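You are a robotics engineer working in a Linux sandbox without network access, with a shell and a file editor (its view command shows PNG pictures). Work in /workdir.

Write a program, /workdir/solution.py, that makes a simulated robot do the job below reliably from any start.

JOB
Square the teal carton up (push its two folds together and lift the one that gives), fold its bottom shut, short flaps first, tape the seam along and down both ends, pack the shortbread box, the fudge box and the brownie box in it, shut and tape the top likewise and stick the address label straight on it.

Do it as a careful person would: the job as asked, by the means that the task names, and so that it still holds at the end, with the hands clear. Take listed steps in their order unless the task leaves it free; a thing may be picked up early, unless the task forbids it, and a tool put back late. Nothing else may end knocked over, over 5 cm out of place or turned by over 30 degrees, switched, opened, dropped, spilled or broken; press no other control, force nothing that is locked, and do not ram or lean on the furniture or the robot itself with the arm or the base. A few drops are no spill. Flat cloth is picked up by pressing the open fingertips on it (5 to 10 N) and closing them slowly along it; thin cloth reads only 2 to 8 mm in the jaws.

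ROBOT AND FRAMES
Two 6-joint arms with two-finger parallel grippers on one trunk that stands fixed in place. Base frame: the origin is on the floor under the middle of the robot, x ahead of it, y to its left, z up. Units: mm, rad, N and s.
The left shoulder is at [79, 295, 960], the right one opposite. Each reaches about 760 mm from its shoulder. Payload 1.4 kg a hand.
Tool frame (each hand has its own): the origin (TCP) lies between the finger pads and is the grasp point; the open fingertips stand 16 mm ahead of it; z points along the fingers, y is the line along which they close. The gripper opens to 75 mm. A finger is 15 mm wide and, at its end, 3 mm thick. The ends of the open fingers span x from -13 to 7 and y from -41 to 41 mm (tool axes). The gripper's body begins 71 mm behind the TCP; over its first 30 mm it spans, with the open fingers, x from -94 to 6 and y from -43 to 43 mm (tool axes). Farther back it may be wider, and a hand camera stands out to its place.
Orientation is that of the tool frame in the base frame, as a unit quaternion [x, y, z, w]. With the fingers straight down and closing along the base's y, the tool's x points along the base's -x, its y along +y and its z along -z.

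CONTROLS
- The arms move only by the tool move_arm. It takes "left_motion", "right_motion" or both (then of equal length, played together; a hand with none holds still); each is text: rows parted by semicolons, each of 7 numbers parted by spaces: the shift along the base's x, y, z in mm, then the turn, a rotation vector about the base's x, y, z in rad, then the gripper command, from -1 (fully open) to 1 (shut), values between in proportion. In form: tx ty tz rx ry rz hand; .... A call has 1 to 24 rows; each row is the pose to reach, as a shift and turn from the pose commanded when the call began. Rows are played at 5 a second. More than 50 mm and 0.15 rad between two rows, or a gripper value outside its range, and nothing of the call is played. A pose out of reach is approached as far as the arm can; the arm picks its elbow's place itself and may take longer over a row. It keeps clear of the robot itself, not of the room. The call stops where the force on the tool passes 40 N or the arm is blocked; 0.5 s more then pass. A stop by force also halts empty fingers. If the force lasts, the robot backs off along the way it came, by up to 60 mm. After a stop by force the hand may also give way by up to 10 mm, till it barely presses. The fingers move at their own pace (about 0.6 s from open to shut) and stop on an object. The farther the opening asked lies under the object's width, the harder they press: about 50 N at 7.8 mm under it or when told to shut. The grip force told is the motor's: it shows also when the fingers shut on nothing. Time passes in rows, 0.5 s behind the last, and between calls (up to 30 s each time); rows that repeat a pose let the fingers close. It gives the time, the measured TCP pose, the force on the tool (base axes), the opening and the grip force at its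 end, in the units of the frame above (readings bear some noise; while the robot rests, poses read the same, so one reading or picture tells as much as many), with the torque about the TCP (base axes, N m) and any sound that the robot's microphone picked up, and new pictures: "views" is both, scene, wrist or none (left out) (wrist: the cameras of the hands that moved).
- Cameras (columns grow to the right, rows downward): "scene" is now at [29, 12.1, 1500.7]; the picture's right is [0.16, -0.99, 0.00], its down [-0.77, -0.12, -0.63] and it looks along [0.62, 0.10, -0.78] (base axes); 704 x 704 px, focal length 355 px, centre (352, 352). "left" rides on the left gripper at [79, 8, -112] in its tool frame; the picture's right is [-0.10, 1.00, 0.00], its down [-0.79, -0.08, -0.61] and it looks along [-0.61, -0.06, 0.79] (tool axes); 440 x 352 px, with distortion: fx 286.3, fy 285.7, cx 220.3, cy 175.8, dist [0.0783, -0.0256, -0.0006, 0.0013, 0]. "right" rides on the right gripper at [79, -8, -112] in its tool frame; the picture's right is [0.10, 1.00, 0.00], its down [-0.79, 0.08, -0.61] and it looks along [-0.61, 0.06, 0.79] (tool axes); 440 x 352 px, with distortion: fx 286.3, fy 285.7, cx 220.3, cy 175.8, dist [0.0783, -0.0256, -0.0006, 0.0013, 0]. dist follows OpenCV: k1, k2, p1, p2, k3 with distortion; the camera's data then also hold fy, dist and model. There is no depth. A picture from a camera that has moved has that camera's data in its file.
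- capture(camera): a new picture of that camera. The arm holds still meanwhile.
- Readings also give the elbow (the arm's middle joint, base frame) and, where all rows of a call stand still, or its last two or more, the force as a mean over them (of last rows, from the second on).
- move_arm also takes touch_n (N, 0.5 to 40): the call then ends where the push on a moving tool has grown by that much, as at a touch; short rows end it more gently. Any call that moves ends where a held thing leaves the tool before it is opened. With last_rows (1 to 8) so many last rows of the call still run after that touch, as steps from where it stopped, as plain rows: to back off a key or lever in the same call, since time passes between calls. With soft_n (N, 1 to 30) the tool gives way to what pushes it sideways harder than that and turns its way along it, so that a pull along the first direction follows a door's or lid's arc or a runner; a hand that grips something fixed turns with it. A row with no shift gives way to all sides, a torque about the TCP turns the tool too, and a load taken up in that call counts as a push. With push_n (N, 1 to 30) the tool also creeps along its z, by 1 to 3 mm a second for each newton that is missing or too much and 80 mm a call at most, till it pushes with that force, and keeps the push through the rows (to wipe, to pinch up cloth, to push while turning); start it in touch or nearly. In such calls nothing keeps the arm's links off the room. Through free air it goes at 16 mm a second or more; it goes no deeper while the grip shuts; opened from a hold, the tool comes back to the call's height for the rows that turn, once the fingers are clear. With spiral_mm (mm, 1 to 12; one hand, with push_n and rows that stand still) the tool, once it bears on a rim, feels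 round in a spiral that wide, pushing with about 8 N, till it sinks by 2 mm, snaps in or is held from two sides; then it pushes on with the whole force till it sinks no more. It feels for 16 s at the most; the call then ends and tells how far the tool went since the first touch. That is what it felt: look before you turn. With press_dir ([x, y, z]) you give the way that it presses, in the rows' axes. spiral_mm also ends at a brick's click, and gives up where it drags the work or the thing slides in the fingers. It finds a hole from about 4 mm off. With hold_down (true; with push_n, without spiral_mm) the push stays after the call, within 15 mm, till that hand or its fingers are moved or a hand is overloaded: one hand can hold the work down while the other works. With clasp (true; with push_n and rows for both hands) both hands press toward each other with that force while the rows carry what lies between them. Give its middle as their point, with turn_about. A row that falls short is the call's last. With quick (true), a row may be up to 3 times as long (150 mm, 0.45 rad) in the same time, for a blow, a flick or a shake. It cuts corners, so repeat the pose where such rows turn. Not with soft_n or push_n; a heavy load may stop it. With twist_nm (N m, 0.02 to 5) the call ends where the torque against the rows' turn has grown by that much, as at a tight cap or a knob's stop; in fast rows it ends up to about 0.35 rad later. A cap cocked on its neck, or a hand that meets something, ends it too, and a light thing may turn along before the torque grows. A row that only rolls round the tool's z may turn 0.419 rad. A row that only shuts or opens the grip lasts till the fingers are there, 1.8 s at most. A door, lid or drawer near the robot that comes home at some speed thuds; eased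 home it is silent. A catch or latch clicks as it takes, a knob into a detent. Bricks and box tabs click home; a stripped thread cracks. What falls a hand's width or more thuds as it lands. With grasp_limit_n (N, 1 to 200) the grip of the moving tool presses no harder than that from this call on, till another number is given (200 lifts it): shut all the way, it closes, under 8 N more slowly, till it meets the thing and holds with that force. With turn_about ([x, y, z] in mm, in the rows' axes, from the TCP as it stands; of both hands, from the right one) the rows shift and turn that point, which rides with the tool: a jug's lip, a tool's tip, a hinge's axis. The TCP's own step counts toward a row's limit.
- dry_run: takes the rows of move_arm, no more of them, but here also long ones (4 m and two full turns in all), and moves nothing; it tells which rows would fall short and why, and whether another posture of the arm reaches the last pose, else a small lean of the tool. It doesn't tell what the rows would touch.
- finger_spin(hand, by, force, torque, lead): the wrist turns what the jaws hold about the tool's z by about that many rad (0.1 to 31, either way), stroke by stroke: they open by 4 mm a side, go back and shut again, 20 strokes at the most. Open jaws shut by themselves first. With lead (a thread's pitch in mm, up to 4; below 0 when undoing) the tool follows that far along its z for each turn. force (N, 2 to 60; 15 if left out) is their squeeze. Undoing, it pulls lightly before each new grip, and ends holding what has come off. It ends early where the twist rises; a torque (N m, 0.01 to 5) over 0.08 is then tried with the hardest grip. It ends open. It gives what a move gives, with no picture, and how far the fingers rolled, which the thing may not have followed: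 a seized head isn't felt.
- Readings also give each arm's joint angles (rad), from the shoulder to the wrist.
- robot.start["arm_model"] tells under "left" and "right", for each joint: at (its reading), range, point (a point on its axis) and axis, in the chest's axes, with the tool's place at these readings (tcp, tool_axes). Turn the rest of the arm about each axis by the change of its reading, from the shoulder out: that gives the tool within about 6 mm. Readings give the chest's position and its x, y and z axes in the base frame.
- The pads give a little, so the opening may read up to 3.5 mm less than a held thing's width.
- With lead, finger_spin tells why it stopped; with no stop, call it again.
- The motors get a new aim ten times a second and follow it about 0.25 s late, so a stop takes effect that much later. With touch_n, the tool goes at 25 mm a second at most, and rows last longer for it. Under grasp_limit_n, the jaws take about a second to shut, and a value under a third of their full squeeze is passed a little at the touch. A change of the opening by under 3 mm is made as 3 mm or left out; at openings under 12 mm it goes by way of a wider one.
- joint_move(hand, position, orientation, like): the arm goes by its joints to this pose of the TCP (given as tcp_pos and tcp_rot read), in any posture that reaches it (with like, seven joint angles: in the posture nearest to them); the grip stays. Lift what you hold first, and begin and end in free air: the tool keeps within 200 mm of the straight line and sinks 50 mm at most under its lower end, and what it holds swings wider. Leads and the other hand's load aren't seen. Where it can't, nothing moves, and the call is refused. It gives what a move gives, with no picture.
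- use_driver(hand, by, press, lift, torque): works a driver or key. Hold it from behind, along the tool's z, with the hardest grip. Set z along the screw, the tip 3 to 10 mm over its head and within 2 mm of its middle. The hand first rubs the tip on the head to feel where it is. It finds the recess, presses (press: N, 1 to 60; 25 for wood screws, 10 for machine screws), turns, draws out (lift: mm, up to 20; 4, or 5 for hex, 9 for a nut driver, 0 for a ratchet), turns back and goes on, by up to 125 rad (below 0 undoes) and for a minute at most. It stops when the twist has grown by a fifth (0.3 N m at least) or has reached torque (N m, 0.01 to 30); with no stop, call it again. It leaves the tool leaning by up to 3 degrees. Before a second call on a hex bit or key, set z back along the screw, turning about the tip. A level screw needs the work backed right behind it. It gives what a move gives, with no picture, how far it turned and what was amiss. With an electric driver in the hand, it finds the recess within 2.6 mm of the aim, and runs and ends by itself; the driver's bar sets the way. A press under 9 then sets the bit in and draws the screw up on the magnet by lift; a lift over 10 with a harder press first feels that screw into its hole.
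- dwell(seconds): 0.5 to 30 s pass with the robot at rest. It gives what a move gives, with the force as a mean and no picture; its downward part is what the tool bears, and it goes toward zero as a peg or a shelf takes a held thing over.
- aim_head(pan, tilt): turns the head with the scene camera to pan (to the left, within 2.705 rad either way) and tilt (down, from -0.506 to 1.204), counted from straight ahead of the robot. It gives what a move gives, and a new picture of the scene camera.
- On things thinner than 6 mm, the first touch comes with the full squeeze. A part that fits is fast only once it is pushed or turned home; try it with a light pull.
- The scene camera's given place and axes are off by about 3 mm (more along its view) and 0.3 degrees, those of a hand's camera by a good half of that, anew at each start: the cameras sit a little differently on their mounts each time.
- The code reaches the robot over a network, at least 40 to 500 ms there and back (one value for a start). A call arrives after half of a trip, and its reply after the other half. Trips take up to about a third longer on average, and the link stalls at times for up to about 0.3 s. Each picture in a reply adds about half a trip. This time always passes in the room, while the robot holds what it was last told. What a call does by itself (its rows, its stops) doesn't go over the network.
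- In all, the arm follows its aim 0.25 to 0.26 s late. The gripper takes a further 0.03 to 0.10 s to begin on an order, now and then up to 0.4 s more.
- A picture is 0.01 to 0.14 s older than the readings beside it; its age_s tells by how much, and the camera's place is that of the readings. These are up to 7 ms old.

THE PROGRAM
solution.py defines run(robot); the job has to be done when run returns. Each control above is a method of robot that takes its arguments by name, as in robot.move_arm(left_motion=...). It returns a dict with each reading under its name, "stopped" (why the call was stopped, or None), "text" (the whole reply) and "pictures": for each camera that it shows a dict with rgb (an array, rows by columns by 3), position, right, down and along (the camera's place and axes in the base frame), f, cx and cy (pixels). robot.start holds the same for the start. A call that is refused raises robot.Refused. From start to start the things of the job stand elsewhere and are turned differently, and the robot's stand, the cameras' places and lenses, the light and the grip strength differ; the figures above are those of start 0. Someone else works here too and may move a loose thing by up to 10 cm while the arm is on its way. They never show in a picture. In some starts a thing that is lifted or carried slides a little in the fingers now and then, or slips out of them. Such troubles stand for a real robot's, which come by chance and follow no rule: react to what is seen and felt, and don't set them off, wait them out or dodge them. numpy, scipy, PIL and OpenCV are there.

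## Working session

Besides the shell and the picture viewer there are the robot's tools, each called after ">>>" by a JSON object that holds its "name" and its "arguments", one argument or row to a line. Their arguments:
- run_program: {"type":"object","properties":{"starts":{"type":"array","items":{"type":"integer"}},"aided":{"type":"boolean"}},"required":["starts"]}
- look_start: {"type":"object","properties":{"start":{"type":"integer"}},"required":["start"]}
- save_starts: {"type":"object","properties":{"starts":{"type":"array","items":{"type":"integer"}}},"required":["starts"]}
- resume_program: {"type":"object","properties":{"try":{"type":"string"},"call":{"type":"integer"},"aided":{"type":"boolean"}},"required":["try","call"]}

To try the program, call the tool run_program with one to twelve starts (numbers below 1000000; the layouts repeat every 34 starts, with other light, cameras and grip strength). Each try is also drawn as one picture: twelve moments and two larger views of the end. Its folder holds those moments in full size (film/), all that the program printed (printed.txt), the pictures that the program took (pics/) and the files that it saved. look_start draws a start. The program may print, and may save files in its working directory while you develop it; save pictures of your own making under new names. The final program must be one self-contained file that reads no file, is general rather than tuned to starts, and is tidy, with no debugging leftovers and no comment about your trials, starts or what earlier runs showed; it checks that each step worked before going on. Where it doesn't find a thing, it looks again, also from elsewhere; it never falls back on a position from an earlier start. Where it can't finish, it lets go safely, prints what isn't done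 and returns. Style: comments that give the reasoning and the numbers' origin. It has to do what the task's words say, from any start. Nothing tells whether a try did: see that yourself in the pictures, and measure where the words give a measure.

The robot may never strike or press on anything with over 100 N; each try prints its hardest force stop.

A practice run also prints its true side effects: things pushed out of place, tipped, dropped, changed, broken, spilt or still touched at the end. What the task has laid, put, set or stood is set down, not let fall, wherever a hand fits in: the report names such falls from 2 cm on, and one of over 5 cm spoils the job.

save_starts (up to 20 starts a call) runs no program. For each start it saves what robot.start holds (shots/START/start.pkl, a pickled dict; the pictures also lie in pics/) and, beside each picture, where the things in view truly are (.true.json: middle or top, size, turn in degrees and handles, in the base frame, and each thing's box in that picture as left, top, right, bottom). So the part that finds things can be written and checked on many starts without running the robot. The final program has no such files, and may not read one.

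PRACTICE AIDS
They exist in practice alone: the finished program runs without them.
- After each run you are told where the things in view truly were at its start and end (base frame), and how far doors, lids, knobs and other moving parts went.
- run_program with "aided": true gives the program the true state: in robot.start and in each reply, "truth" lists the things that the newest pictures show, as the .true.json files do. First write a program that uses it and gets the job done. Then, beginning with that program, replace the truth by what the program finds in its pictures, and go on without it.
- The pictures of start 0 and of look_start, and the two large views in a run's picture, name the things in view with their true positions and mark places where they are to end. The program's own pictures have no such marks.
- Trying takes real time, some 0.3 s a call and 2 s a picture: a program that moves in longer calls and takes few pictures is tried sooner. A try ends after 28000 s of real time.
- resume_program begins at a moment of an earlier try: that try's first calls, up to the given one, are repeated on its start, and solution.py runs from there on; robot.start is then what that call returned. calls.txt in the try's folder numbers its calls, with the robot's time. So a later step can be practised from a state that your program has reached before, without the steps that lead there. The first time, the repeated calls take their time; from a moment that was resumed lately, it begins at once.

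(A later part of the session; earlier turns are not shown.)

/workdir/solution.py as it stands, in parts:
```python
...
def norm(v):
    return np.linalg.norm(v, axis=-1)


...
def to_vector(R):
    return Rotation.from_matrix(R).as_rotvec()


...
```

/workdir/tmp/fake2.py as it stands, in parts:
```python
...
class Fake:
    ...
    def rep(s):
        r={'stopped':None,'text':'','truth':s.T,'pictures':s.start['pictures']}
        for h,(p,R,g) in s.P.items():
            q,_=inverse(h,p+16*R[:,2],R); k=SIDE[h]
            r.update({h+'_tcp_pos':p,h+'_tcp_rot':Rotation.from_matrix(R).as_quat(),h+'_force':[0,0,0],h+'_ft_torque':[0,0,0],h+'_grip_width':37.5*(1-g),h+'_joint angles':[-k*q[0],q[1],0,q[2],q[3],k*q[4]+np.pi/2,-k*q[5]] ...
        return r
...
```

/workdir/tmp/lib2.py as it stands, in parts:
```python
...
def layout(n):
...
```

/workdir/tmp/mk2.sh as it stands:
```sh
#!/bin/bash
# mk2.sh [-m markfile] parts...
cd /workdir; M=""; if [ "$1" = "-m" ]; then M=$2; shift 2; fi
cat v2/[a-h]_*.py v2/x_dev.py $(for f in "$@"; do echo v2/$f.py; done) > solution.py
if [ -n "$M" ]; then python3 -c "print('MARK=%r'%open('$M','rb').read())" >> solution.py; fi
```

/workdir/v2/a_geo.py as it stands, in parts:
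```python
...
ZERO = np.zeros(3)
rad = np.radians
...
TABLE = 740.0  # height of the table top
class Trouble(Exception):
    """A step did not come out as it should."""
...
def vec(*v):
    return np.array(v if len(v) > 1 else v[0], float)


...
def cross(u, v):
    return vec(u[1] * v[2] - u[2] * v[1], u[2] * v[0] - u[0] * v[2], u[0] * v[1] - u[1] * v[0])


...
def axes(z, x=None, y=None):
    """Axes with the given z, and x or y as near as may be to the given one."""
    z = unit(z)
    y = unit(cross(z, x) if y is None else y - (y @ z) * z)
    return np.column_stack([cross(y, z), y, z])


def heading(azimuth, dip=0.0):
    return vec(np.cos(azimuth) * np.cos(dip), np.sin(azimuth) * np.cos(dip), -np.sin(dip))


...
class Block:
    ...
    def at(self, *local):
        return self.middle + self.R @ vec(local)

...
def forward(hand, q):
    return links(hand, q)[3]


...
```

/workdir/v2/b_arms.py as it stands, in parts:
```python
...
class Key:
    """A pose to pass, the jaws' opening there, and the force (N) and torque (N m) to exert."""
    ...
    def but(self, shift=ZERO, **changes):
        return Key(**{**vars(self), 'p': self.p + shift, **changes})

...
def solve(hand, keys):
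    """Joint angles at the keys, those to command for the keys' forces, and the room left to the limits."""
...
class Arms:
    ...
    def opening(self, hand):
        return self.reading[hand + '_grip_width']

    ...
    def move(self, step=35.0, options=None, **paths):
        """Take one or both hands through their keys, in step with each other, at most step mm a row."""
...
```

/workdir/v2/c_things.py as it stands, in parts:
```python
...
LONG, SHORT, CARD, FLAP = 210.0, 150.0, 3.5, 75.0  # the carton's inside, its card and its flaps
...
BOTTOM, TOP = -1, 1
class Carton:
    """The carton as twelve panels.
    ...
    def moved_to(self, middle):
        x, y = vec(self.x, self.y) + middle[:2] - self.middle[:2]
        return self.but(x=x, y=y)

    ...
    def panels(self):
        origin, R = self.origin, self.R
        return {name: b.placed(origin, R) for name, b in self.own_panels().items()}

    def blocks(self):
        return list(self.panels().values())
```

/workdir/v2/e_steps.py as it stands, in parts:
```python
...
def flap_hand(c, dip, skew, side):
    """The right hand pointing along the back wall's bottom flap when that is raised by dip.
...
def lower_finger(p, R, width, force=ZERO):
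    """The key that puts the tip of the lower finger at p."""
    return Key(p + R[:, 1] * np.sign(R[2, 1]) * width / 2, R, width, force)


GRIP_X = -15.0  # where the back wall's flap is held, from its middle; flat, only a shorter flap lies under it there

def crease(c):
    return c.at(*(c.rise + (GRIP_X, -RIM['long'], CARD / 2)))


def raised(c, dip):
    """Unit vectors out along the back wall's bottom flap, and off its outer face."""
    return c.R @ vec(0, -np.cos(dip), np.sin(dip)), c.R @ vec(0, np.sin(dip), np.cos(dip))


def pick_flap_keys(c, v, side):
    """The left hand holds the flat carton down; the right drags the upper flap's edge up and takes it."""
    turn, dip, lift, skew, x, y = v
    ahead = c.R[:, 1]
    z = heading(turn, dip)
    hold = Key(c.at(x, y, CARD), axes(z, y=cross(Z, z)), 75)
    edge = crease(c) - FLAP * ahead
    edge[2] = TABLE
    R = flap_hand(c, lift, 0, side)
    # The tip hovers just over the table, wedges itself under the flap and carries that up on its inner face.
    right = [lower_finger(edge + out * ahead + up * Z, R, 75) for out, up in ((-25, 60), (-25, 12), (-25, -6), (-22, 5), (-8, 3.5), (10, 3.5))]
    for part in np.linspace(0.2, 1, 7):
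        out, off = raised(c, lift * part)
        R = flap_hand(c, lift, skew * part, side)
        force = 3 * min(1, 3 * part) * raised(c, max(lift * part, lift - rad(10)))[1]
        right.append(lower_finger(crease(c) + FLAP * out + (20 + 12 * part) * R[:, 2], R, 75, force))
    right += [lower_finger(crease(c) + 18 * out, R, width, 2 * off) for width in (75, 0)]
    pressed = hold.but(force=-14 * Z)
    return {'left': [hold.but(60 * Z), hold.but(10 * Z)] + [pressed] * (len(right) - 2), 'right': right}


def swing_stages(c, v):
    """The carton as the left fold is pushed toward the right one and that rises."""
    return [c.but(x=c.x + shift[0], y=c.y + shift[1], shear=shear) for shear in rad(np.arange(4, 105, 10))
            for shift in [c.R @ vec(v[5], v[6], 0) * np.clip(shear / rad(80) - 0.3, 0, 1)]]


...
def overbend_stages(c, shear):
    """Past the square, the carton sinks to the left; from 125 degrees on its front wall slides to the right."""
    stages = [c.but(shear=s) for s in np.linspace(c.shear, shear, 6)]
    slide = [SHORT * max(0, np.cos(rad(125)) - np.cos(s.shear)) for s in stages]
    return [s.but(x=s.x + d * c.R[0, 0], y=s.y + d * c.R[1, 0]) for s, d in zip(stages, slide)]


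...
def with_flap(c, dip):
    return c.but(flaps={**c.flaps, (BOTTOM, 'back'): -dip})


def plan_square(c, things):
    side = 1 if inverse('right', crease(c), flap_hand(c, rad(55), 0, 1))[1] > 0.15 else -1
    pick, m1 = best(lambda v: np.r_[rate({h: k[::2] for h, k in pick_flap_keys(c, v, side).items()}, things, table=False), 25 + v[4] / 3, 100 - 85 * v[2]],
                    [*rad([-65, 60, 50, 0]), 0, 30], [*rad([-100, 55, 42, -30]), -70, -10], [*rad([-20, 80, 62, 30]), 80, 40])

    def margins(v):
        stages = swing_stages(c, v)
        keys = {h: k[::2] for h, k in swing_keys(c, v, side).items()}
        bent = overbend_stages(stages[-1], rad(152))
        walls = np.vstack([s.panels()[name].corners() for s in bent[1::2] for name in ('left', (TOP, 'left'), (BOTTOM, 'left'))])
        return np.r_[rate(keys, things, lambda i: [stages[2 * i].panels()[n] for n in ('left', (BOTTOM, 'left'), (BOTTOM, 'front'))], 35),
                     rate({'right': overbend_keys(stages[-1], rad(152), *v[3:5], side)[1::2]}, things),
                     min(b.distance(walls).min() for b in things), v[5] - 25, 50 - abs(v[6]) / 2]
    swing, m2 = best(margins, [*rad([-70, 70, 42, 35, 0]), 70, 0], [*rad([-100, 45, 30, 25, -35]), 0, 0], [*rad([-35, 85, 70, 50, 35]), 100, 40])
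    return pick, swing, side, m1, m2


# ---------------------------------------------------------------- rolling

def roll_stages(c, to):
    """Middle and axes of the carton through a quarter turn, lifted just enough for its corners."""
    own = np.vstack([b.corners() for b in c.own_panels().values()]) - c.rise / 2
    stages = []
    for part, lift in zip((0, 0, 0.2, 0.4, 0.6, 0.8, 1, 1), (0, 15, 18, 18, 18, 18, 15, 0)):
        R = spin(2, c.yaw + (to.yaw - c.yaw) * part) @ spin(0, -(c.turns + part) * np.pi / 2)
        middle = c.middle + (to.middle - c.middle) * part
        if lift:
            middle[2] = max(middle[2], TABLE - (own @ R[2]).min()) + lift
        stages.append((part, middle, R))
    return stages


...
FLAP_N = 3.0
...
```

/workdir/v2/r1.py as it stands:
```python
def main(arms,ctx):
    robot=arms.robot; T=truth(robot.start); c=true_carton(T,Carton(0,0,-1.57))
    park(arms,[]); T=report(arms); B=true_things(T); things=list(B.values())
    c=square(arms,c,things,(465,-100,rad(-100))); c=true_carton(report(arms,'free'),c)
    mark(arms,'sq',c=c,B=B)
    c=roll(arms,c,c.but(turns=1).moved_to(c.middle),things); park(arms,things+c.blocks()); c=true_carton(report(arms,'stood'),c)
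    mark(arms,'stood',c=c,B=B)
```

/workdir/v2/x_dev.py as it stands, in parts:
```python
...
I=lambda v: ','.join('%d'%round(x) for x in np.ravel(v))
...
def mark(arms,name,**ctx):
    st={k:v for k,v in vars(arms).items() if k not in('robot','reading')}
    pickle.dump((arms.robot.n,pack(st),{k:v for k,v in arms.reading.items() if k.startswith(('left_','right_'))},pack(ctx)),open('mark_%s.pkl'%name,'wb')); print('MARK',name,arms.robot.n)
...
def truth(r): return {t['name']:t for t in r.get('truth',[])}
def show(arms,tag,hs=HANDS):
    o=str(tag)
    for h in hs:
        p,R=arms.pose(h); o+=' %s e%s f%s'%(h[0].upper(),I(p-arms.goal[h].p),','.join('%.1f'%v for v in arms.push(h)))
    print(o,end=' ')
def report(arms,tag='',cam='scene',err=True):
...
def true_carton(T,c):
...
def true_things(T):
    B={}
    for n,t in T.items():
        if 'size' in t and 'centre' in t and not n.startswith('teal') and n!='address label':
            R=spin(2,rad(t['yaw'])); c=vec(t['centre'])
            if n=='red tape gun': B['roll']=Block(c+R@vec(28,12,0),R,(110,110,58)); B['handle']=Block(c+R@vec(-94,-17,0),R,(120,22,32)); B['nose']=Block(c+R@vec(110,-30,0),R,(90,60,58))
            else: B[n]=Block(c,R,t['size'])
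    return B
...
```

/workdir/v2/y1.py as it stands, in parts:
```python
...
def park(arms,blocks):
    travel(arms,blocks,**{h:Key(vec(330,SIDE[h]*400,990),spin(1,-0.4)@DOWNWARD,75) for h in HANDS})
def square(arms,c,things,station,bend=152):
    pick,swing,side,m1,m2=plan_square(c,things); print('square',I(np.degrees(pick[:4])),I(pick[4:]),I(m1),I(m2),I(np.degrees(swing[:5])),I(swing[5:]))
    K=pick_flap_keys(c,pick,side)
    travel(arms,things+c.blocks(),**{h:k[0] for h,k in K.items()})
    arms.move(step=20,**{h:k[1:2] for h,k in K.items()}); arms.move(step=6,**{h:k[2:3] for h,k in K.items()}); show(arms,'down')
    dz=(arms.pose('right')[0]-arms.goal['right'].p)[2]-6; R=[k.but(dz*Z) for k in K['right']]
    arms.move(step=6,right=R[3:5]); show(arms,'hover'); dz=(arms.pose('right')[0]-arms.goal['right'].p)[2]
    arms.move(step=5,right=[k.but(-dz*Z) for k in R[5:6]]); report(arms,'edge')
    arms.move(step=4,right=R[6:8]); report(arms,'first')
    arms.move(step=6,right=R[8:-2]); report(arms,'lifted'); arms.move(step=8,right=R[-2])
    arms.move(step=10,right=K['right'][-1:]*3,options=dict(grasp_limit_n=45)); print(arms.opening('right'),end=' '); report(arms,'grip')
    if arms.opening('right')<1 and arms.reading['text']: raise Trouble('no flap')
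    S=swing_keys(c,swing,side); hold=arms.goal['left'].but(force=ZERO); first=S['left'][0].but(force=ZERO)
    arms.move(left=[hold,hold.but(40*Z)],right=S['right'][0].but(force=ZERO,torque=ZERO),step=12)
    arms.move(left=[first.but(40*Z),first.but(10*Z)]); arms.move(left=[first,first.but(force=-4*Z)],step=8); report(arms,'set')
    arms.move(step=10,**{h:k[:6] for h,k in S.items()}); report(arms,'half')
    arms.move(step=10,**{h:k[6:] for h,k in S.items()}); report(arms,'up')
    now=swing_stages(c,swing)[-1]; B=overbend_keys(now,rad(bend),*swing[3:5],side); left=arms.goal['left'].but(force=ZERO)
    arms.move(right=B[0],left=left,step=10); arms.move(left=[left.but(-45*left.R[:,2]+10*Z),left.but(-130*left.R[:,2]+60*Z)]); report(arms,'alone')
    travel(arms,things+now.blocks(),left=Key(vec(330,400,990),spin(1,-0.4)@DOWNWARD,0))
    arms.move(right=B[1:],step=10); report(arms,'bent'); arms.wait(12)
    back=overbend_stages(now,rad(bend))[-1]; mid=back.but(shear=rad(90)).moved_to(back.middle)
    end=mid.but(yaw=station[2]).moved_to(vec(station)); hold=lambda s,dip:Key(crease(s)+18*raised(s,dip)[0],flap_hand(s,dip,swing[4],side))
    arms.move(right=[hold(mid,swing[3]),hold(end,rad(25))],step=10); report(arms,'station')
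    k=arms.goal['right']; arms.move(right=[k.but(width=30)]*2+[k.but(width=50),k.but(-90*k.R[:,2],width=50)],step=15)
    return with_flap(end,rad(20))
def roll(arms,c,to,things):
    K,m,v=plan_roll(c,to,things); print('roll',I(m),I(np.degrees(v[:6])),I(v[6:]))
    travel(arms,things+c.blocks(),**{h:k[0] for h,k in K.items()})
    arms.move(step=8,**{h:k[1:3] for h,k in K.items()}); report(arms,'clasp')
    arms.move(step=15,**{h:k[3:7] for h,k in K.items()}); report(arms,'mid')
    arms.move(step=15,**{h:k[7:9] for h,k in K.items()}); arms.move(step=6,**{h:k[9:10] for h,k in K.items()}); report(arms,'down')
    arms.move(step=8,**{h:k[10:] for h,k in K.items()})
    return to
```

```bash
cd /workdir; tail -c 1500 src/e3.py; for r in 010 011 012 013 014 015 016 017 018 019 020 021 022; do echo "## $r $(grep -c . runs/${r}_start24/printed.txt) $(grep -o -m1 'def [a-z_]*(b,K)' runs/${r}_start24/solution.py)"; done; cat runs/00[678]*/printed.txt | cut -c1-170 | head -50
```

```text
15); b.go('right',tip(A(515,-440,765),R0),step=10); b.by('right',(0,20,0)); b.by('right',(0,0,90))
    T=report(b); C=A(T['teal carton']['centre'])*A(1,1,0)+A(0,0,740); a=Rz(np.radians(T['teal carton']['yaw']))@X
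    Lf=C-105*a-30*X; Rf=C+255*a-30*X; B=boxes_of(T)
    warn('l',tip(Lf-10*a,Rl),Rl,0,B); warn('r',tip(Rf+12*a,Rr),Rr,0,B)
    b.play({'left':b.line('left',tip(Lf-10*a+15*Z,Rl),step=15),'right':b.line('right',tip(Rf+12*a+40*Z,Rr),Rr)})
    b.play({'left':[(tip(Lf-10*a+2*Z,Rl),Rl,1,A(0,0,-f)) for f in (0,0,2,4)],'right':b.line('right',tip(Rf+12*a+2*Z,Rr),step=10)+[(tip(Rf+12*a+2*Z,Rr),Rr,1,A(0,0,-f)) for f in (2,4)]}); b.show('table')
    zt={h:(b.pose(h)[0]+16*b.pose(h)[1][:,2])[2]-740 for h in SIDE}
    b.play({'left':[(tip(Lf-d*a+zt['left']*Z,Rl),Rl,1,A(0,0,-3)) for d in (7,4,2)]})
    for dz in (7,):
        b.go('right',tip(Rf+12*a+(zt['right']+dz)*Z,Rr),step=4); b.go('right',tip(Rf+2*a+(zt['right']+dz)*Z,Rr),step=4); b.show(dz)
        f0=0
        def push(fs): b.play({'left':[(tip(Lf-2*a+zt['left']*Z,Rl),Rl,1,x*0.7*a-(3+x/3)*Z) for x in fs],'right':[(tip(Rf+2*a+(zt['right']+dz)*Z,Rr),Rr,1,-x*a) for x in fs]})
        for f in (8,16,24,28,31,34,37):
            push(np.linspace(f0,f,6)[1:]); f0=f
            b.show(f); T=report(b)
            if T['teal carton left wall']['now']>30: break
        b.note(robot.capture(camera='right'));b.note(robot.capture(camera='left'))
        push(np.linspace(f0,0,8)[1:])
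        report(b); b.by('right',(0,-30,0)); report(b)
## 010 44 
## 011 75 
## 012 37 
## 013 35 
## 014 19 
## 015 24 
## 016 4 
## 017 215 
## 018 65 def square(b,K)
## 019 20 def square(b,K)
## 020 34 def square(b,K)
## 021 3 def square(b,K)
## 022 24 def square(b,K)
OUT OF RANGE right [ 475.   -435.31  822.24] None -1.1316318508063892
Traceback (most recent call last):
  File "solution.py", line 113, in run
    b.play({'left':b.arc('left',tip('left',Lf+A(0,15,60),Rl),Rl,g=1),'right':b.arc('right',tip('right',Rf+A(0,-15,70),Rr),Rr,g=1)})
                                                                             ~~~~~^^^^^^^^^^^^^^^^^^^^^^^^^^^^^^^^^^^^^^^^^^^^^^^
  File "solution.py", line 84, in arc
    P=[fk(h,q0+(q1-q0)*i/n)[:2] for i in range(n+1)]
                ~~^~~
TypeError: unsupported operand type(s) for -: 'NoneType' and 'float'
##  t=3.4 bbf=0 btf=0 bw=178 fbf=0 ftf=0 lbf=0 ltf=0 lw=2 red tape gun [504.0, -528.0, 769.0] yaw 5.0 tilt 0
None
every row is in reach
Traceback (most recent call last):
  File "solution.py", line 116, in run
    print(robot.dry_run(left_motion='2000 0 0 0 0 0 1')['text'])
          ~~~~~~~~~~~~~^^^^^^^^^^^^^^^^^^^^^^^^^^^^^^^^
Refused: 2000.0 is not a number from -1500 to 1500
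##  t=3.4 bbf=0 btf=0 bw=178 fbf=0 ftf=0 lbf=0 ltf=0 lw=2 red tape gun [504.0, -528.0, 769.0] yaw 5.0 tilt 0
None
every row is in reach
left hand would fall short: row 1 (row 1: the arm is stretched; short by 744.0 mm and 0.0 rad; no clear posture reaches the last pose from here)
 left t=4.6 [473.1 -24.6 772.4] err [4.33 0.91 6.13] [ 0.17 -1.1   0.17] F [-1.7, 0.9, 4.2] w 0.0
 right t=4.6 [ 467.4 -433.9  827.1] err [ 0.76 -0.11  6.67] [-0.58 -0.12 -0.2 ] F [0.2, 0.3, 1.7] w 0.0
STOP stopped in row 2 (left hand): the force on the tool changed by as much as was asked; the commanded pose now lies on the row's line, as far along as the tool got
clock: 5.6
left_tcp_pos: [471.7, -23.1, 766.2]
left_tcp_rot: [-0.068, 0.921, -0.332, 0.192]
left_force: [2.6, -0.1, -1.2]
left_ft_torque: [0.01, -0.03, -0.03]
left_grip_width: 0.0
left_finger_force: 38.7
left_joint angles: [0.508, 0.846, 0.0, 1.773, -0.209, 1.248, 0.78]
left_elbow: [249.9, 194.1, 1135.0]
right_tcp_pos: [467.6, -433.6, 827.3]
right_tcp_rot: [0.092, 0.905, 0.325, 0.257]
right_force: [-1.1, -0.2, 0.6]
right_ft_torque: [-0.01, -0.01, 0.0]
```

```bash
cd /workdir; cat runs/01[0123]*/printed.txt | cut -c1-150 | grep -v '^[a-z_ ]*:' | grep -v '^ left' | head -70; echo ....; cat runs/019*/printed.txt runs/020*/printed.txt| cut -c1-170
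```

```text
   l tip [474.  66. 799.] err [-1.  1. -1.] [0. 0. 0.] F [-1.  1.  2.] w 0.0
   r tip [ 473. -324.  808.] err [-2. -2. -2.] [ 0.  1. -0.] F [-5.  4.  1.] w 0.0
  30 l tip [473.  66. 769.] err [-2.  1. -1.] [0. 0. 0.] F [-0. -0.  1.] w 0.0
  30 r tip [ 475. -324.  770.] err [-1. -2. -0.] [ 0. -0. -0.] F [0. 0. 2.] w 0.0
  10 l tip [472.  66. 749.] err [-2.  1. -1.] [0. 1. 0.] F [ 0. -0.  2.] w 0.0
  10 r tip [ 474. -325.  752.] err [-1. -3.  2.] [ 0. -0. -0.] F [-0.  0.  4.] w 0.0
  0 l tip [474.  66. 740.] err [-1.  1. -0.] [-0.  0. -0.] F [-0. -0.  5.] w 0.0
  0 r tip [ 477. -321.  750.] err [1. 0. 9.] [ 1. -1.  0.] F [-5.  2.  8.] w 0.0
  -10 l tip [474.  65. 738.] err [-1. -0.  8.] [-1.  1.  0.] F [-8.  2.  7.] w 0.0
  -10 r tip [ 478. -318.  746.] err [ 3.  3. 15.] [ 2. -2.  1.] F [-5.  2. 10.] w 0.0
   l tip [474.  53. 740.] err [-1.  1.  3.] [-0.  1. -0.] F [-2.  1. -1.] w 0.0
   r tip [ 478. -316.  748.] err [ 3. -4.  5.] [ 0. -1. -1.] F [ 4. -4.  0.] w 0.0
   l tip [474.  53. 740.] err [-1.  1.  3.] [-0.  1. -0.] F [-2.  1.  0.] w 0.0
   r tip [ 480. -311.  748.] err [  5. -11.   5.] [-1. -1. -1.] F [ 3. -7.  1.] w 0.0
##  bbf=0 btf=0 bw=178 fbf=0 ftf=0 lbf=0 ltf=0 lw=2 rbf=0 rw=2 | carton [475 -53 742] yaw -90 tilt 0 |tape gun [ 506 -431  769] yaw 2 tilt 0
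   l tip [474.  54. 739.] err [-0.  2.  2.] [0. 0. 0.] F [-2.  2.  0.] w 0.0
   r tip [ 481. -310.  748.] err [  5. -19.   5.] [-2. -1. -2.] F [ 2. -8.  2.] w 0.0
##  bbf=0 btf=0 bw=178 fbf=0 ftf=0 lbf=0 ltf=0 lw=2 rbf=0 rw=2 | carton [474 -52 742] yaw -90 tilt 0 |tape gun [ 506 -431  769] yaw 2 tilt 0
   l tip [475.  54. 740.] err [0. 1. 3.] [0. 0. 0.] F [-3.  2.  1.] w 0.0
   r tip [ 480. -310.  758.] err [  5. -20.  -6.] [-4. -1. -2.] F [ 4. -6. -2.] w 0.0
## 10 bbf=0 btf=0 bw=178 fbf=0 ftf=0 lbf=0 ltf=0 lw=2 rbf=0 rw=2 | carton [474 -52 745] yaw -89 tilt 2 |tape gun [ 506 -431  769] yaw 2 tilt 0
   l tip [475.  54. 740.] err [0. 2. 3.] [0. 0. 0.] F [-3.  3. -0.] w 0.0
   r tip [ 480. -307.  780.] err [  5. -24.  -8.] [-5. -1. -2.] F [-2. -5. -4.] w 0.0
## 20 bbf=0 btf=0 bw=178 fbf=0 ftf=0 lbf=0 ltf=0 lw=2 rbf=0 rw=2 | carton [474 -51 751] yaw -90 tilt 5 |tape gun [ 506 -431  769] yaw 2 tilt 0
   l tip [476.  55. 740.] err [1. 3. 3.] [0. 0. 0.] F [-1.  3.  1.] w 0.0
   r tip [ 491. -297.  826.] err [ 15. -35.  -3.] [-7. -3. -3.] F [-1. -8. -2.] w 0.0
## 40 bbf=0 btf=0 bw=178 fbf=0 ftf=0 lbf=0 ltf=0 lw=2 rbf=0 rw=2 | carton [477 -48 764] yaw -88 tilt 12 |tape gun [ 506 -431  769] yaw 2 tilt 0
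   l tip [476.  56. 739.] err [1. 3. 2.] [0. 0. 0.] F [-1.  4.  1.] w 0.0
   r tip [ 506. -281.  867.] err [ 29. -53.   6.] [-10.  -6.  -6.] F [  1. -11.   1.] w 0.0
## 60 bbf=0 btf=0 bw=178 fbf=0 ftf=0 lbf=0 ltf=0 lw=2 rbf=0 rw=2 | carton [482 -43 776] yaw -85 tilt 19 |tape gun [ 506 -431  769] yaw 2 tilt 0
   l tip [477.  59. 740.] err [2. 6. 3.] [0. 1. 1.] F [-1.  3.  2.] w 0.0
   r tip [ 537. -258.  902.] err [ 58. -72.  24.] [-12. -13. -10.] F [  2. -15.   4.] w 0.0
## 80 bbf=0 btf=0 bw=178 fbf=0 ftf=0 lbf=0 ltf=0 lw=2 rbf=0 rw=2 | carton [492 -36 786] yaw -79 tilt 25
   l tip [477.  59. 740.] err [2. 7. 3.] [0. 1. 1.] F [-1.  4.  1.] w 0.0
   r tip [ 555. -242.  921.] err [ 75. -78.  40.] [-12. -17. -12.] F [  3. -17.   7.] w 0.0
## 90 bbf=0 btf=0 bw=178 fbf=0 ftf=0 lbf=0 ltf=0 lw=2 rbf=0 rw=2 | carton [498 -31 792] yaw -75 tilt 29
STOP stopped in row 5 (right hand): the arm was blocked; the commanded pose is now the measured one []
TEXT stops so far: 1
   l tip [475.  65. 739.] err [ 0. 13.  2.] [0. 2. 2.] F [-0.  0.  0.] w 0.0
   r tip [ 591. -216.  953.] err [0. 0. 0.] [0. 0. 0.] F [-2.  0.  1.] w 0.0
## 105 bbf=0 btf=0 bw=178 fbf=1 ftf=0 lbf=-1 ltf=0 lw=2 rbf=0 rw=2 | carton [499 -40 761] yaw -67 tilt 8
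TEXT stops so far: 1
## released btf=0 bw=178 fbf=1 ftf=0 lbf=-1 ltf=0 lw=2 rbf=1 rw=2 | carton [499 -40 763] yaw -67 tilt 11 |tape gun [ 506 -431  769] yaw 2 tilt 0
## released btf=0 bw=178 fbf=1 ftf=0 lbf=-1 ltf=0 lw=2 rbf=1 rw=2 | carton [499 -40 763] yaw -67 tilt 11 |tape gun [ 506 -431  769] yaw 2 tilt 0
##  bbf=0 btf=0 bw=178 fbf=0 ftf=0 lbf=0 ltf=0 lw=2 | carton [476  25 742] yaw -90 tilt 0
  table l tip [478. 144. 774.] err [ 1.  5. 32.] [-1. -0.  1.] F [-12.   5.  18.] w 0.0
  table r tip [ 478. -244.  745.] err [ 2. -2.  3.] [ 0. -1.  0.] F [-3. -0.  8.] w 0.0
  4 l tip [475. 133. 770.] err [-1.  0. -4.] [ 1. -1. -0.] F [2. 0. 1.] w 0.0
  4 r tip [ 476. -231.  748.] err [-0.  1. -1.] [ 1.  0. -0.] F [11. -5. -5.] w 0.0
  6 l tip [473. 125. 768.] err [-3. -7. -7.] [ 1. -1. -1.] F [-3.  1.  2.] w 0.0
  6 r tip [ 470. -220.  750.] err [-6. 12.  1.] [2. 2. 0.] F [ 5. -5. -4.] w 0.0
##  bbf=0 btf=0 bw=178 fbf=0 ftf=0 lbf=0 ltf=0 lw=2 | carton [474  35 742] yaw -91 tilt 0 |tape gun [ 504 -428  769] yaw 5 tilt 0
     tau [-2.26  0.35 -1.24 -1.4  -0.78 -0.37] dq [ 0.02 -0.01 -0.    0.    0.05  0.01]
  12 l tip [468. 112. 768.] err [ -7. -19.  -6.] [-1. -0. -2.] F [0. 0. 3.] w 0.0
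  12 r tip [ 460. -215.  755.] err [-15.  17.   6.] [3. 4. 0.] F [-11.  -4.   1.] w 0.0
##  bbf=0 btf=0 bw=178 fbf=0 ftf=0 lbf=0 ltf=0 lw=2 | carton [472  38 744] yaw -93 tilt 1 |tape gun [ 504 -428  769] yaw 5 tilt 0
     tau [-0.85  1.74  3.03  1.77 -1.13 -0.15] dq [ 0.04 -0.01 -0.01 -0.02  0.11  0.03]
  18 l tip [463. 100. 767.] err [-13. -32.  -8.] [-2.  0. -3.] F [4. 0. 1.] w 0.0
  18 r tip [ 455. -178.  771.] err [-20.  53.  20.] [9. 7. 1.] F [ 1. -2. -4.] w 0.0
##  bbf=0 btf=0 bw=178 fbf=0 ftf=0 lbf=0 ltf=0 lw=2 | carton [463  52 758] yaw -98 tilt 9 |tape gun [ 504 -428  769] yaw 5 tilt 0
     tau [-0.91  1.18  0.13 -0.5  -0.67 -0.19] dq [ 0.01 -0.01 -0.01 -0.01  0.07  0.01]
  24 l tip [458.  88. 766.] err [-17. -43.  -9.] [-4.  1. -4.] F [0. 1. 2.] w 0.0
  24 r tip [ 460. -153.  795.] err [-15.  77.  42.] [16.  7.  1.] F [-2. -1.  0.] w 0.0
##  bbf=0 btf=0 bw=178 fbf=0 ftf=0 lbf=0 ltf=0 lw=2 | carton [464  53 766] yaw -98 tilt 13
     tau [-0.28  0.12  0.46  0.29 -0.15 -0.03] dq [ 0.01 -0.    0.01 -0.01  0.02  0.01]
  7 l tip [470. 132. 759.] err [ -6.   0. -15.] [ 2.  1. -0.] F [ 2. -0. -2.] w 0.0
  7 r tip [ 474. -232.  747.] err [-2. -0. -4.] [ 0.  1. -0.] F [ 7. -4. -5.] w 0.0
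  6 l tip [468. 127. 760.] err [ -7.  -6. -15.] [ 1.  1. -1.] F [ 0.  0. -1.] w 0.0
  6 r tip [ 472. -211.  757.] err [-3. 21.  4.] [4. 1. 0.] F [ 4. -3. -2.] w 0.0
##  bbf=0 btf=0 bw=178 fbf=0 ftf=0 lbf=0 ltf=0 lw=2 | carton [464  51 742] yaw -97 tilt 0 |tape gun [ 504 -428  769] yaw 5 tilt 0
....
down L 327,-192,746 e-3,-2,3 F0,0,1 R 499,-196,756 e-1,-6,9 F-2,-2,21
edge L 355,-187,745 e6,3,2 F-9,10,0 R 499,-197,756 e-1,-7,9 F-2,-2,21
##  bw=178 lw=2 | carton 475,-55,742 y-90 t0
STOP 
TEXT left hand out of reach, approached as far as the arm can: row 6 (row 6: the arm would meet the other arm; short by 8.0 mm and 0.0 rad)
lifted L 357,-188,761 e0,0,0 F-4,-1,-6 R 500,-196,756 e0,-6,9 F-2,-2,21
##  bbf=-10 bw=178 lw=2 | carton 475,-55,742 y-90 t0
STOP 
TEXT left hand out of reach, approached as far as the arm can: row 2 (row 2: the arm would meet the other arm; short by 35.0 mm and 0.105 rad)
in L 377,-191,796 e0,0,0 F-4,-11,-2 R 501,-196,755 e1,-6,8 F-2,-3,21
##  bbf=-40 bw=178 lw=2
spread L 445,-120,778 e17,21,2 F-5,2,4 R 445,-334,822 e0,-4,2 F-5,3,0
##  bbf=-45 bw=153 fbf=-5 ftf=2 lw=26 rw=26 | carton 519,-51,745 y-97 t2
50.0 L 445,-120,775 e17,22,-1 F-3,1,4 R 442,-230,839 e-2,10,7 F6,-4,-1
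##  bbf=-23 bw=128 lw=51 rw=51 | carton 519,-51,742 y-97 t0
75.0 L 446,-118,775 e18,23,-1 F-2,2,4 R 446,-198,855 e1,-2,-3 F3,-5,-2
##  bbf=-23 bw=112 lw=67 rbf=-7 rw=67 | carton 519,-47,742 y-96 t1
101.0 L 454,-105,775 e26,36,-1 F-2,4,6 R 461,-159,852 e15,-16,-10 F12,-10,-2
##  bbf=-22 bw=109 lw=70 rbf=-12 rw=70 | carton 496,-5,742 y-82 t0
##  bbf=-22 bw=118 lbf=-3 lw=61 rw=61 | carton 495,-5,742 y-81 t0
down L 327,-179,743 e-3,1,0 F0,2,0 R 532,-181,755 e-2,-2,8 F-7,0,22
edge L 355,-179,746 e6,1,3 F-8,5,0 R 532,-181,755 e-3,-1,8 F-3,-1,21
##  bw=178 lw=2 | carton 475,-55,745 y-90 t2
STOP 
TEXT left hand out of reach, approached as far as the arm can: row 8 (row 8: the arm would meet the other arm; short by 5.0 mm and 0.0 rad)
lifted L 360,-180,774 e0,0,0 F-6,1,-5 R 533,-181,756 e-1,-1,9 F-3,-2,22
##  bbf=-13 btf=-2 bw=178 ftf=2 ltf=-2 lw=2 | carton 476,-55,747 y-90 t3
STOP 
TEXT left hand out of reach, approached as far as the arm can: row 1 (row 1: the arm would meet the other arm; short by 32.0 mm and 0.105 rad)
in L 360,-180,775 e0,0,0 F-6,2,-5 R 533,-181,756 e-1,-1,9 F-3,-2,22
##  bbf=-13 btf=-2 bw=178 ftf=2 ltf=-2 lw=2
spread L 437,-130,773 e10,12,-3 F-3,0,2 R 415,-331,820 e0,-1,0 F-4,3,1
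##  bbf=-1 bw=177 lw=2
##  bbf=-1 bw=177 lw=2 | carton 573,-39,772 y-93 t15
58 L 438,-128,772 e10,14,-4 F-2,-1,4 R 504,-204,842 e0,4,-1 F-1,-4,-4
##  bw=165 fbf=1 lw=14 rbf=-9 | carton 556,23,777 y-86 t15
STOP stopped in row 18 (left hand): the arm was blocked (hand on something outside); the commanded pose is now the 
repin L 572,-49,794 e0,0,0 F0,0,1 R 496,-193,846 e-8,15,3 F0,0,0
##  btf=-1 bw=178 fbf=1 lw=2 | carton 628,60,804 y-113 t15
101 L 570,-48,792 e-2,1,-2 F0,0,-1 R 495,-110,850 e-12,12,-12 F-3,-2,0
##  btf=-1 bw=178 fbf=1 lw=2 | carton 628,60,804 y-113 t15
##  btf=-1 bw=178 fbf=1 lw=2 | carton 628,60,804 y-113 t15
##  bw=178 fbf=1 lw=2
Traceback (most recent call last):
  File "solution.py", line 282, in run
    K=square(b,K)
  File "solution.py", line 278, in square
    T=report(b); t=T['teal carton']; K=Fr(t['centre'],D(t['yaw'])); return K
                   ~^^^^^^^^^^^^^^^
KeyError: 'teal carton'
```

```bash
cd /workdir; grep -h -A1 -E '^(edge|lifted|grip)' runs/02[2-5]*/printed.txt | cut -c1-130 | head -24; for r in 031 032 033; do grep -E 'edge|first|lifted' runs/${r}_start24/printed.txt | cut -c1-200; done
```

```text
edge L 490,-76,748 e-5,0,2 F1,1,18 R 388,-190,755 e2,0,3 F-5,1,3
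STOP 
--
lifted L 490,-75,748 e-5,0,1 F2,1,19 R 388,-190,755 e0,0,0 F-10,-2,2
##  bw=178 lw=2 | carton 475,-55,742 y-90 t0
--
grip L 490,-75,748 e-5,1,1 F1,1,18 R 389,-189,756 e0,0,0 F-9,-2,2
75.0
--
edge L 510,-54,747 e-5,1,0 F3,-1,18 R 389,-189,755 e2,1,2 F-11,-3,4
lifted L 515,-54,747 e0,1,0 F3,-1,17 R 407,-193,820 e-4,-3,-5 F3,3,-6
##  bbf=-35 bw=178 lw=2 | carton 481,-56,742 y-86 t0
grip L 520,-54,748 e5,1,1 F0,1,17 R 425,-194,775 e11,-4,12 F2,-1,1
7.6
--
edge L 510,-54,747 e-5,1,0 F2,-1,18 R 388,-190,757 e2,0,4 F-10,-4,3
lifted L 515,-54,747 e0,1,0 F1,0,17 R 406,-194,821 e-4,-4,-5 F1,2,-5
##  bbf=-35 bw=178 lw=2 | carton 481,-56,742 y-87 t0
grip L 520,-54,748 e4,2,1 F2,1,17 R 426,-192,777 e12,-2,13 F0,0,2
3.2
lifted L e-2,-3,2 R e12,2,13 # lw=2 | 485,-58,742 y-85 t0
down L e-4,0,2 R e-4,-1,9 edge L e-4,0,2 R e-33,-2,5 # lw=2 | 475,-55,742 y-90 t0
lifted L e-5,-1,2 R e15,4,11 # lw=2 | 479,-57,742 y-88 t0
down L e-7,1,1 R e-2,-1,10 hover L e-8,2,-1 R e-2,-1,0 edge L e-8,2,-1 R e-13,-2,-4 # lw=2 | 475,-55,742 y-90 t0
first L e-8,2,-1 R e-15,-3,-11 # bbf=-7 lw=2 | 475,-55,742 y-90 t0
lifted L e-7,1,0 R e13,3,13 # lw=2 | 476,-56,742 y-90 t0
```

```bash
cd /workdir; python3 - <<'E'
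s=open('v2/e_steps.py').read()
a=s.index("def pick_flap_keys"); b=s.index("def swing_stages")
s=s[:a]+'''def pick_flap_keys(c, v, side):
    """The left hand holds the flat carton down; the right drags the upper flap's edge up and takes it."""
    turn, dip, lift, skew, x, y = v
    ahead = c.R[:, 1]
    z = heading(turn, dip)
    hold = Key(c.at(x, y, CARD), axes(z, y=cross(Z, z)), 75)
    edge = crease(c) - FLAP * ahead
    edge[2] = TABLE
    R = flap_hand(c, STEEP, 0, side)
    # So steep a pad meets only the upper flap, which stands out by 3.5 mm, and carries its edge up by friction.
    right = [lower_finger(edge + out * ahead + up * Z, R, 75) for out, up in ((-20, 60), (-20, 14), (-20, 4), (6, 4))]
    right.append(lower_finger(edge + 2 * ahead + 4 * Z, R, 75, 4 * ahead))
    for part in np.linspace(0.1, 1, 8):
        out, off = raised(c, lift * part)
        R = flap_hand(c, STEEP + (lift - STEEP) * min(1, 1.3 * part), skew * part, side)
        force = FLAP_N * min(1, 0.3 + 2 * part) * off - (4.5 - 3.5 * part) * out
        right.append(lower_finger(crease(c) + FLAP * out + (9 + 16 * part) * R[:, 2], R, 75, force))
    right += [lower_finger(crease(c) + 18 * out, R, width, FLAP_N * off) for width in (75, 0)]
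    left = [hold.but(60 * Z), hold.but(10 * Z)] + [hold.but(force=-14 * Z - 0.6 * (k.force @ ahead) * ahead) for k in right[2:]]
    return {'left': left, 'right': right}


'''+s[b:]
s=s.replace("GRIP_X = -15.0","STEEP = rad(72)\nGRIP_X = -25.0")
s=s.replace("25 + v[4] / 3, 100 - 85 * v[2]]","v[4] / 2]")
s=s.replace("[*rad([-65, 60, 50, 0]), 0, 30], [*rad([-100, 55, 42, -30]), -70, -10], [*rad([-20, 80, 62, 30]), 80, 40])","[*rad([-65, 60, 50, 0]), 50, 30], [*rad([-100, 55, 42, -30]), -30, -10], [*rad([-20, 80, 55, 30]), 95, 45])")
s=s.replace("# ---------------------------------------------------------------- rolling",'''# ------------------------------------------------------------- standing up

def hanging(c, key):
    """Corners of a carton held by its flap, in the tool's axes."""
    return (np.vstack([b.corners() for b in c.blocks()]) - key.p) @ key.R


def stand_keys(c, key, to, dip, skew, side):
    """Half a turn of the wrist swings the carton from lying to hanging by its flap, with that end up."""
    flap = with_flap(to, dip).panels()[BOTTOM, 'back']
    along = -flap.R[:, 1]
    R = axes(along * np.cos(skew) - to.R[:, 0] * np.sin(skew), x=to.R[:, 0] * side)
    end = Key(flap.at(0, 18 - FLAP / 2, 0) + GRIP_X * to.R[:, 0], R)
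    corners = np.vstack([hanging(with_flap(c, dip), key), hanging(with_flap(c, dip - rad(25)), key)])
    q0, q1 = solve('right', [key, end])[0]
    keys = [key.but(25 * Z)]
    for part in np.linspace(0, 1, 9):
        R = forward('right', q0 + (q1 - q0) * part)[1]
        p = key.p + (end.p - key.p) * part
        p[2] = TABLE + 20 - (corners @ R[2]).min()
        keys.append(Key(p, R, 0, Z))
    return keys + [end.but(force=-2 * Z)], corners


# ---------------------------------------------------------------- rolling''')
open('v2/e_steps.py','w').write(s)
s=open('v2/y1.py').read()
a=s.index("    arms.move(step=20,**{h:k[1:2]"); b=s.index("    S=swing_keys")
s=s[:a]+'''    go=lambda a,b,step,**o: arms.move(step=step,options=o,**{h:k[a:b] for h,k in K.items()})
    go(1,2,20); go(2,3,6); show(arms,'hover'); go(3,4,6); show(arms,'touch'); go(4,5,6); report(arms,'edge')
    go(5,7,4); report(arms,'first'); go(7,-2,6); report(arms,'lifted'); go(-2,-1,8); report(arms,'in')
    arms.move(step=10,right=K['right'][-1:]*3,options=dict(grasp_limit_n=45)); print(arms.opening('right'),end=' '); report(arms,'grip')
    if not 1<arms.opening('right')<6: raise Trouble('no flap')
'''+s[b:]
a=s.index("    back=overbend_stages"); b=s.index("def roll")
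s=s[:a]+'''    back=overbend_stages(now,rad(bend))[-1]; mid=back.but(shear=rad(90)).moved_to(back.middle)
    hold=lambda s,dip:Key(crease(s)+18*raised(s,dip)[0],flap_hand(s,dip,swing[4],side))
    arms.move(right=[hold(mid,swing[3])],step=10); report(arms,'square')
    mark(arms,'held',c=mid,things=things,swing=swing,side=side)
    return stand(arms,mid,things,station,swing,side)
def stand(arms,c,things,station,swing,side):
    to=c.but(turns=1,yaw=station[2]+np.pi).moved_to(vec(station)); key=arms.goal['right']
    keys,corners=stand_keys(c,key,to,swing[3],swing[4],side); print(I(100*solve('right',keys)[2]),I([k.p[2] for k in keys]))
    arms.move(right=keys[:2],step=15); report(arms,'off'); arms.move(right=keys[2:6],step=25); report(arms,'side'); arms.move(right=keys[6:-1],step=25); report(arms,'over')
    arms.move(right=keys[-1],step=8); report(arms,'down')
    k=arms.goal['right'].but(force=ZERO); arms.move(right=[k,k.but(width=30),k.but(width=50),k.but(-90*k.R[:,2],width=50)],step=15)
    return to.but(yaw=station[2]).moved_to(vec(station))
'''+s[b:]
s=s.replace("bend=152","bend=138")
open('v2/y1.py','w').write(s)
open('v2/r1.py','w').write('''def main(arms,ctx):
    robot=arms.robot; T=truth(robot.start); c=true_carton(T,Carton(0,0,-1.57))
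    park(arms,[]); T=report(arms); B=true_things(T); things=list(B.values())
    c=square(arms,c,things,(470,-110,rad(-75))); park(arms,things+c.blocks()); T=report(arms,'stood'); print({k:v for k,v in T.items() if k=='teal carton'})
    mark(arms,'stood',c=c,B=B)
''')
E
tmp/mk2.sh y1 r1; python3 tmp/fake2.py 24
```

```text
.  square -74,55,46,-5 31,43 32,48,57,124,22,15 66,41,41,27,55,96,59,57,59,100,73,110,27,27,50 -77,82,30,50,2 52,0
. edge . first . lifted . in 0.0 . grip TROUBLE no flap [902, 950, 917]

sim 25 s, cpu 7 s
```

```bash
cd /workdir; sed -i "s/h+'_grip_width':37.5\*(1-g)/h+'_grip_width':max(3.2,37.5*(1-g))/" tmp/fake2.py; python3 tmp/fake2.py 24
```

```text
.  square -74,55,46,-5 31,43 32,48,57,124,22,15 66,41,41,27,55,96,59,57,59,100,73,110,27,27,50 -77,82,30,50,2 52,0
. edge . first . lifted . in 3.2 . grip . set . half . up . alone . bent . square MARK held 33
103,103,92,82,77,77,85,98,75,44,42 934,929,965,998,1022,1035,1033,1017,987,948,928
. off . side . over . down . stood {}
MARK stood 44

sim 72 s, cpu 7 s
```

>>> {"name": "run_program", "arguments": {
  "starts": [24],
  "aided": true
}}

```text
start 24: the program ran to its end; ended at 30 s after 12 calls; force stops 0; side effects: none; picture: runs/037_start24/film.png
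truly, at the start (base frame, mm): teal carton middle [475.0, -55.0, 742.0], turned -90.0 degrees; shortbread box middle [335.0, 226.0, 759.0], turned 105.0 degrees; teal carton inside top [430.0, -55.0, 818.0], turned -90.0 degrees; fudge box middle [483.0, 241.0, 756.0], turned 157.0 degrees; brownie box middle [641.0, -105.0, 758.0], turned -86.0 degrees; address label middle [593.0, 195.0, 815.0], turned -90.0 degrees; teal carton back bottom flap middle [386.0, -205.0, 751.0], turned to 0.0 degrees (shut 90.0, open 0.0); teal carton front bottom flap middle [386.0, -55.0, 742.0], turned to 0.0 degrees (shut 90.0, open 0.0); teal carton left bottom flap middle [390.0, -25.0, 748.0], turned to 0.0 degrees (shut 90.0, open 0.0); teal carton back wall middle [475.0, -205.0, 751.0], turned to 178.0 degrees (shut 90.0, open 0.0); swirl lollipop middle [448.0, 408.0, 779.0], turned -90.0 degrees; peppermint stick middle [401.0, 408.0, 772.0], turned 0.0 degrees; teal carton left wall middle [475.0, -25.0, 748.0], turned to 2.0 degrees (shut 90.0, open 0.0); teal carton back top flap middle [564.0, -205.0, 751.0], turned to 0.0 degrees (shut 90.0, open 0.0); green-dotted tree biscuit middle [555.0, 386.0, 783.0], turned 0.0 degrees; label feeder middle [631.0, 195.0, 777.0], turned -90.0 degrees
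truly, at the end (base frame, mm): teal carton middle [482.0, -61.0, 742.0], turned -86.0 degrees; shortbread box middle [335.0, 226.0, 759.0], turned 105.0 degrees; fudge box middle [483.0, 241.0, 756.0], turned 157.0 degrees; brownie box middle [641.0, -105.0, 758.0], turned -86.0 degrees; address label middle [593.0, 195.0, 815.0], turned -90.0 degrees; teal carton back bottom flap middle [404.0, -216.0, 753.0], turned to -2.7 degrees (shut 90.0, open 0.0); teal carton front top flap middle [571.0, -54.0, 742.0], turned to 0.7 degrees (shut 90.0, open 0.0); teal carton left wall middle [480.0, -31.0, 748.0], turned to 2.0 degrees (shut 90.0, open 0.0); teal carton left top flap middle [565.0, -25.0, 748.0], turned to -0.3 degrees (shut 90.0, open 0.0); teal carton back wall middle [493.0, -210.0, 751.0], turned to 178.0 degrees (shut 90.0, open 0.0); teal carton front bottom flap middle [394.0, -67.0, 742.0], turned to -0.0 degrees (shut 90.0, open 0.0); teal carton left bottom flap middle [396.0, -37.0, 748.0], turned to 0.0 degrees (shut 90.0, open 0.0); teal carton back top flap middle [581.0, -204.0, 751.0], turned to -0.1 degrees (shut 90.0, open 0.0); carton leaflet middle [789.0, -80.0, 873.0], turned -90.0 degrees; label feeder middle [631.0, 195.0, 777.0], turned -90.0 degrees
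truly, parts that move: teal carton back bottom flap turns from 90 (shut) to 0 (open) degrees: 0 at the start, -2.7 to 0.5 on the way, -2.7 at the end; teal carton front bottom flap turns from 90 (shut) to 0 (open) degrees: 0 at the start, 0 to 0 on the way, -0 at the end; teal carton left bottom flap turns from 90 (shut) to 0 (open) degrees: 0 at the start, 0 to 0 on the way, 0 at the end; teal carton back wall turns from 90 (shut) to 0 (open) degrees: 178 at the start, 178 to 178 on the way, 178 at the end; teal carton left wall turns from 90 (shut) to 0 (open) degrees: 2 at the start, 2 to 2 on the way, 2 at the end; teal carton back top flap turns from 90 (shut) to 0 (open) degrees: 0 at the start, -0.1 to 0 on the way, -0.1 at the end; teal carton front top flap turns from 90 (shut) to 0 (open) degrees: 0 at the start, 0 to 0.7 on the way, 0.7 at the end; teal carton left top flap turns from 90 (shut) to 0 (open) degrees: 0 at the start, -0.3 to 0.4 on the way, -0.3 at the end
 L e-1,-1,0 f-0.0,0.1,0.1 R e2,-2,1 f-0.0,0.2,-0.4 # | 475,-55,742 y-90 t0
square -74,55,46,-5 31,43 32,48,57,124,22,15 54,51,41,29,55,96,59,57,61,100,73,110,26,29,50 -88,71,30,50,2 54,0
hover L e-6,0,1 f0.9,-0.2,-15.1 R e-1,0,1 f0.8,-0.5,-2.7 touch L e-7,0,1 f1.0,-0.0,-14.9 R e-25,-1,-3 f6.7,-1.7,-6.7 edge L e-9,-1,2 f-1.2,0.0,-14.8 R e0,3,2 f4.9,-0.7,-1.6 # lw=2 | 475,-55,742 y-90 t0
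first L e-9,-1,1 f-1.1,-0.2,-15.1 R e-4,3,-3 f4.0,-0.6,3.2 # bbf=-2 lw=2 | 475,-55,742 y-90 t0
TROUBLE stopped in row 20 (left hand): the arm was blocked (hand on something outside); the commanded pose is now the measured one [902, 950, 915, 913, 307, 335]
```

```bash
cd /workdir; cat > tmp/t.py <<'E'
exec(open('/workdir/tmp/lib2.py').read())
c,B=layout(24)
def off(tag,turn,dip,x,y,F):
    z=heading(rad(turn),rad(dip)); k=Key(c.at(x,y,CARD),axes(z,y=cross(Z,z)),75,F)
    q,aim,_=solve('left',[k]); p,R=forward('left',aim[0]); d=p-16*R[:,2]-(k.p-16*k.R[:,2])
    print(tag,I(d),round(norm(d)),'rot %.2f'%norm(to_vector(R@k.R.T)),(aim-q)[0])
off('035 blocked<=',-90,35,48,30,-18*Z); off('035 row8?',-90,35,48,30,-10*Z); off('036 ok',-43,55,25,40,-14*Z)
for f in (0,1.5,3): off('037 %g'%f,-74,55,31,43,-14*Z-f*X)
off('old ok',-70,55,0,40,-15*Z); off('034 ok?',-70,55,14,33,-18*Z)
E
python3 tmp/t.py; grep -n "hold = " -B4 -A1 runs/034_start24/solution.py | cut -c1-160; grep -n "pressed = " runs/034_start24/solution.py
```

```text
035 blocked<= -70,70,-111 149 rot 0.43 [0.   0.13 0.07 0.2  0.15 0.  ]
035 row8? -36,37,-66 84 rot 0.24 [0.   0.07 0.04 0.11 0.08 0.  ]
036 ok -63,53,-80 114 rot 0.31 [0.   0.1  0.06 0.16 0.   0.  ]
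037 0 -53,49,-78 107 rot 0.29 [0.   0.1  0.06 0.13 0.05 0.  ]
037 1.5 -66,50,-81 115 rot 0.33 [-0.01  0.1   0.06  0.15  0.03 -0.01]
037 3 -78,50,-83 124 rot 0.36 [-0.01  0.11  0.07  0.18  0.02 -0.01]
old ok -60,51,-78 111 rot 0.31 [0.   0.1  0.06 0.14 0.05 0.  ]
034 ok? -73,65,-92 134 rot 0.37 [0.   0.13 0.07 0.17 0.06 0.  ]
587-    """The left hand holds the flat carton down; the right drags the upper flap's edge up and takes it."""
588-    turn, dip, lift, skew, x, y = v
589-    ahead = c.R[:, 1]
590-    z = heading(turn, dip)
591:    hold = Key(c.at(x, y, CARD), axes(z, y=cross(Z, z)), 75)
592-    edge = crease(c) - FLAP * ahead
604:    pressed = hold.but(force=-15 * Z)
```

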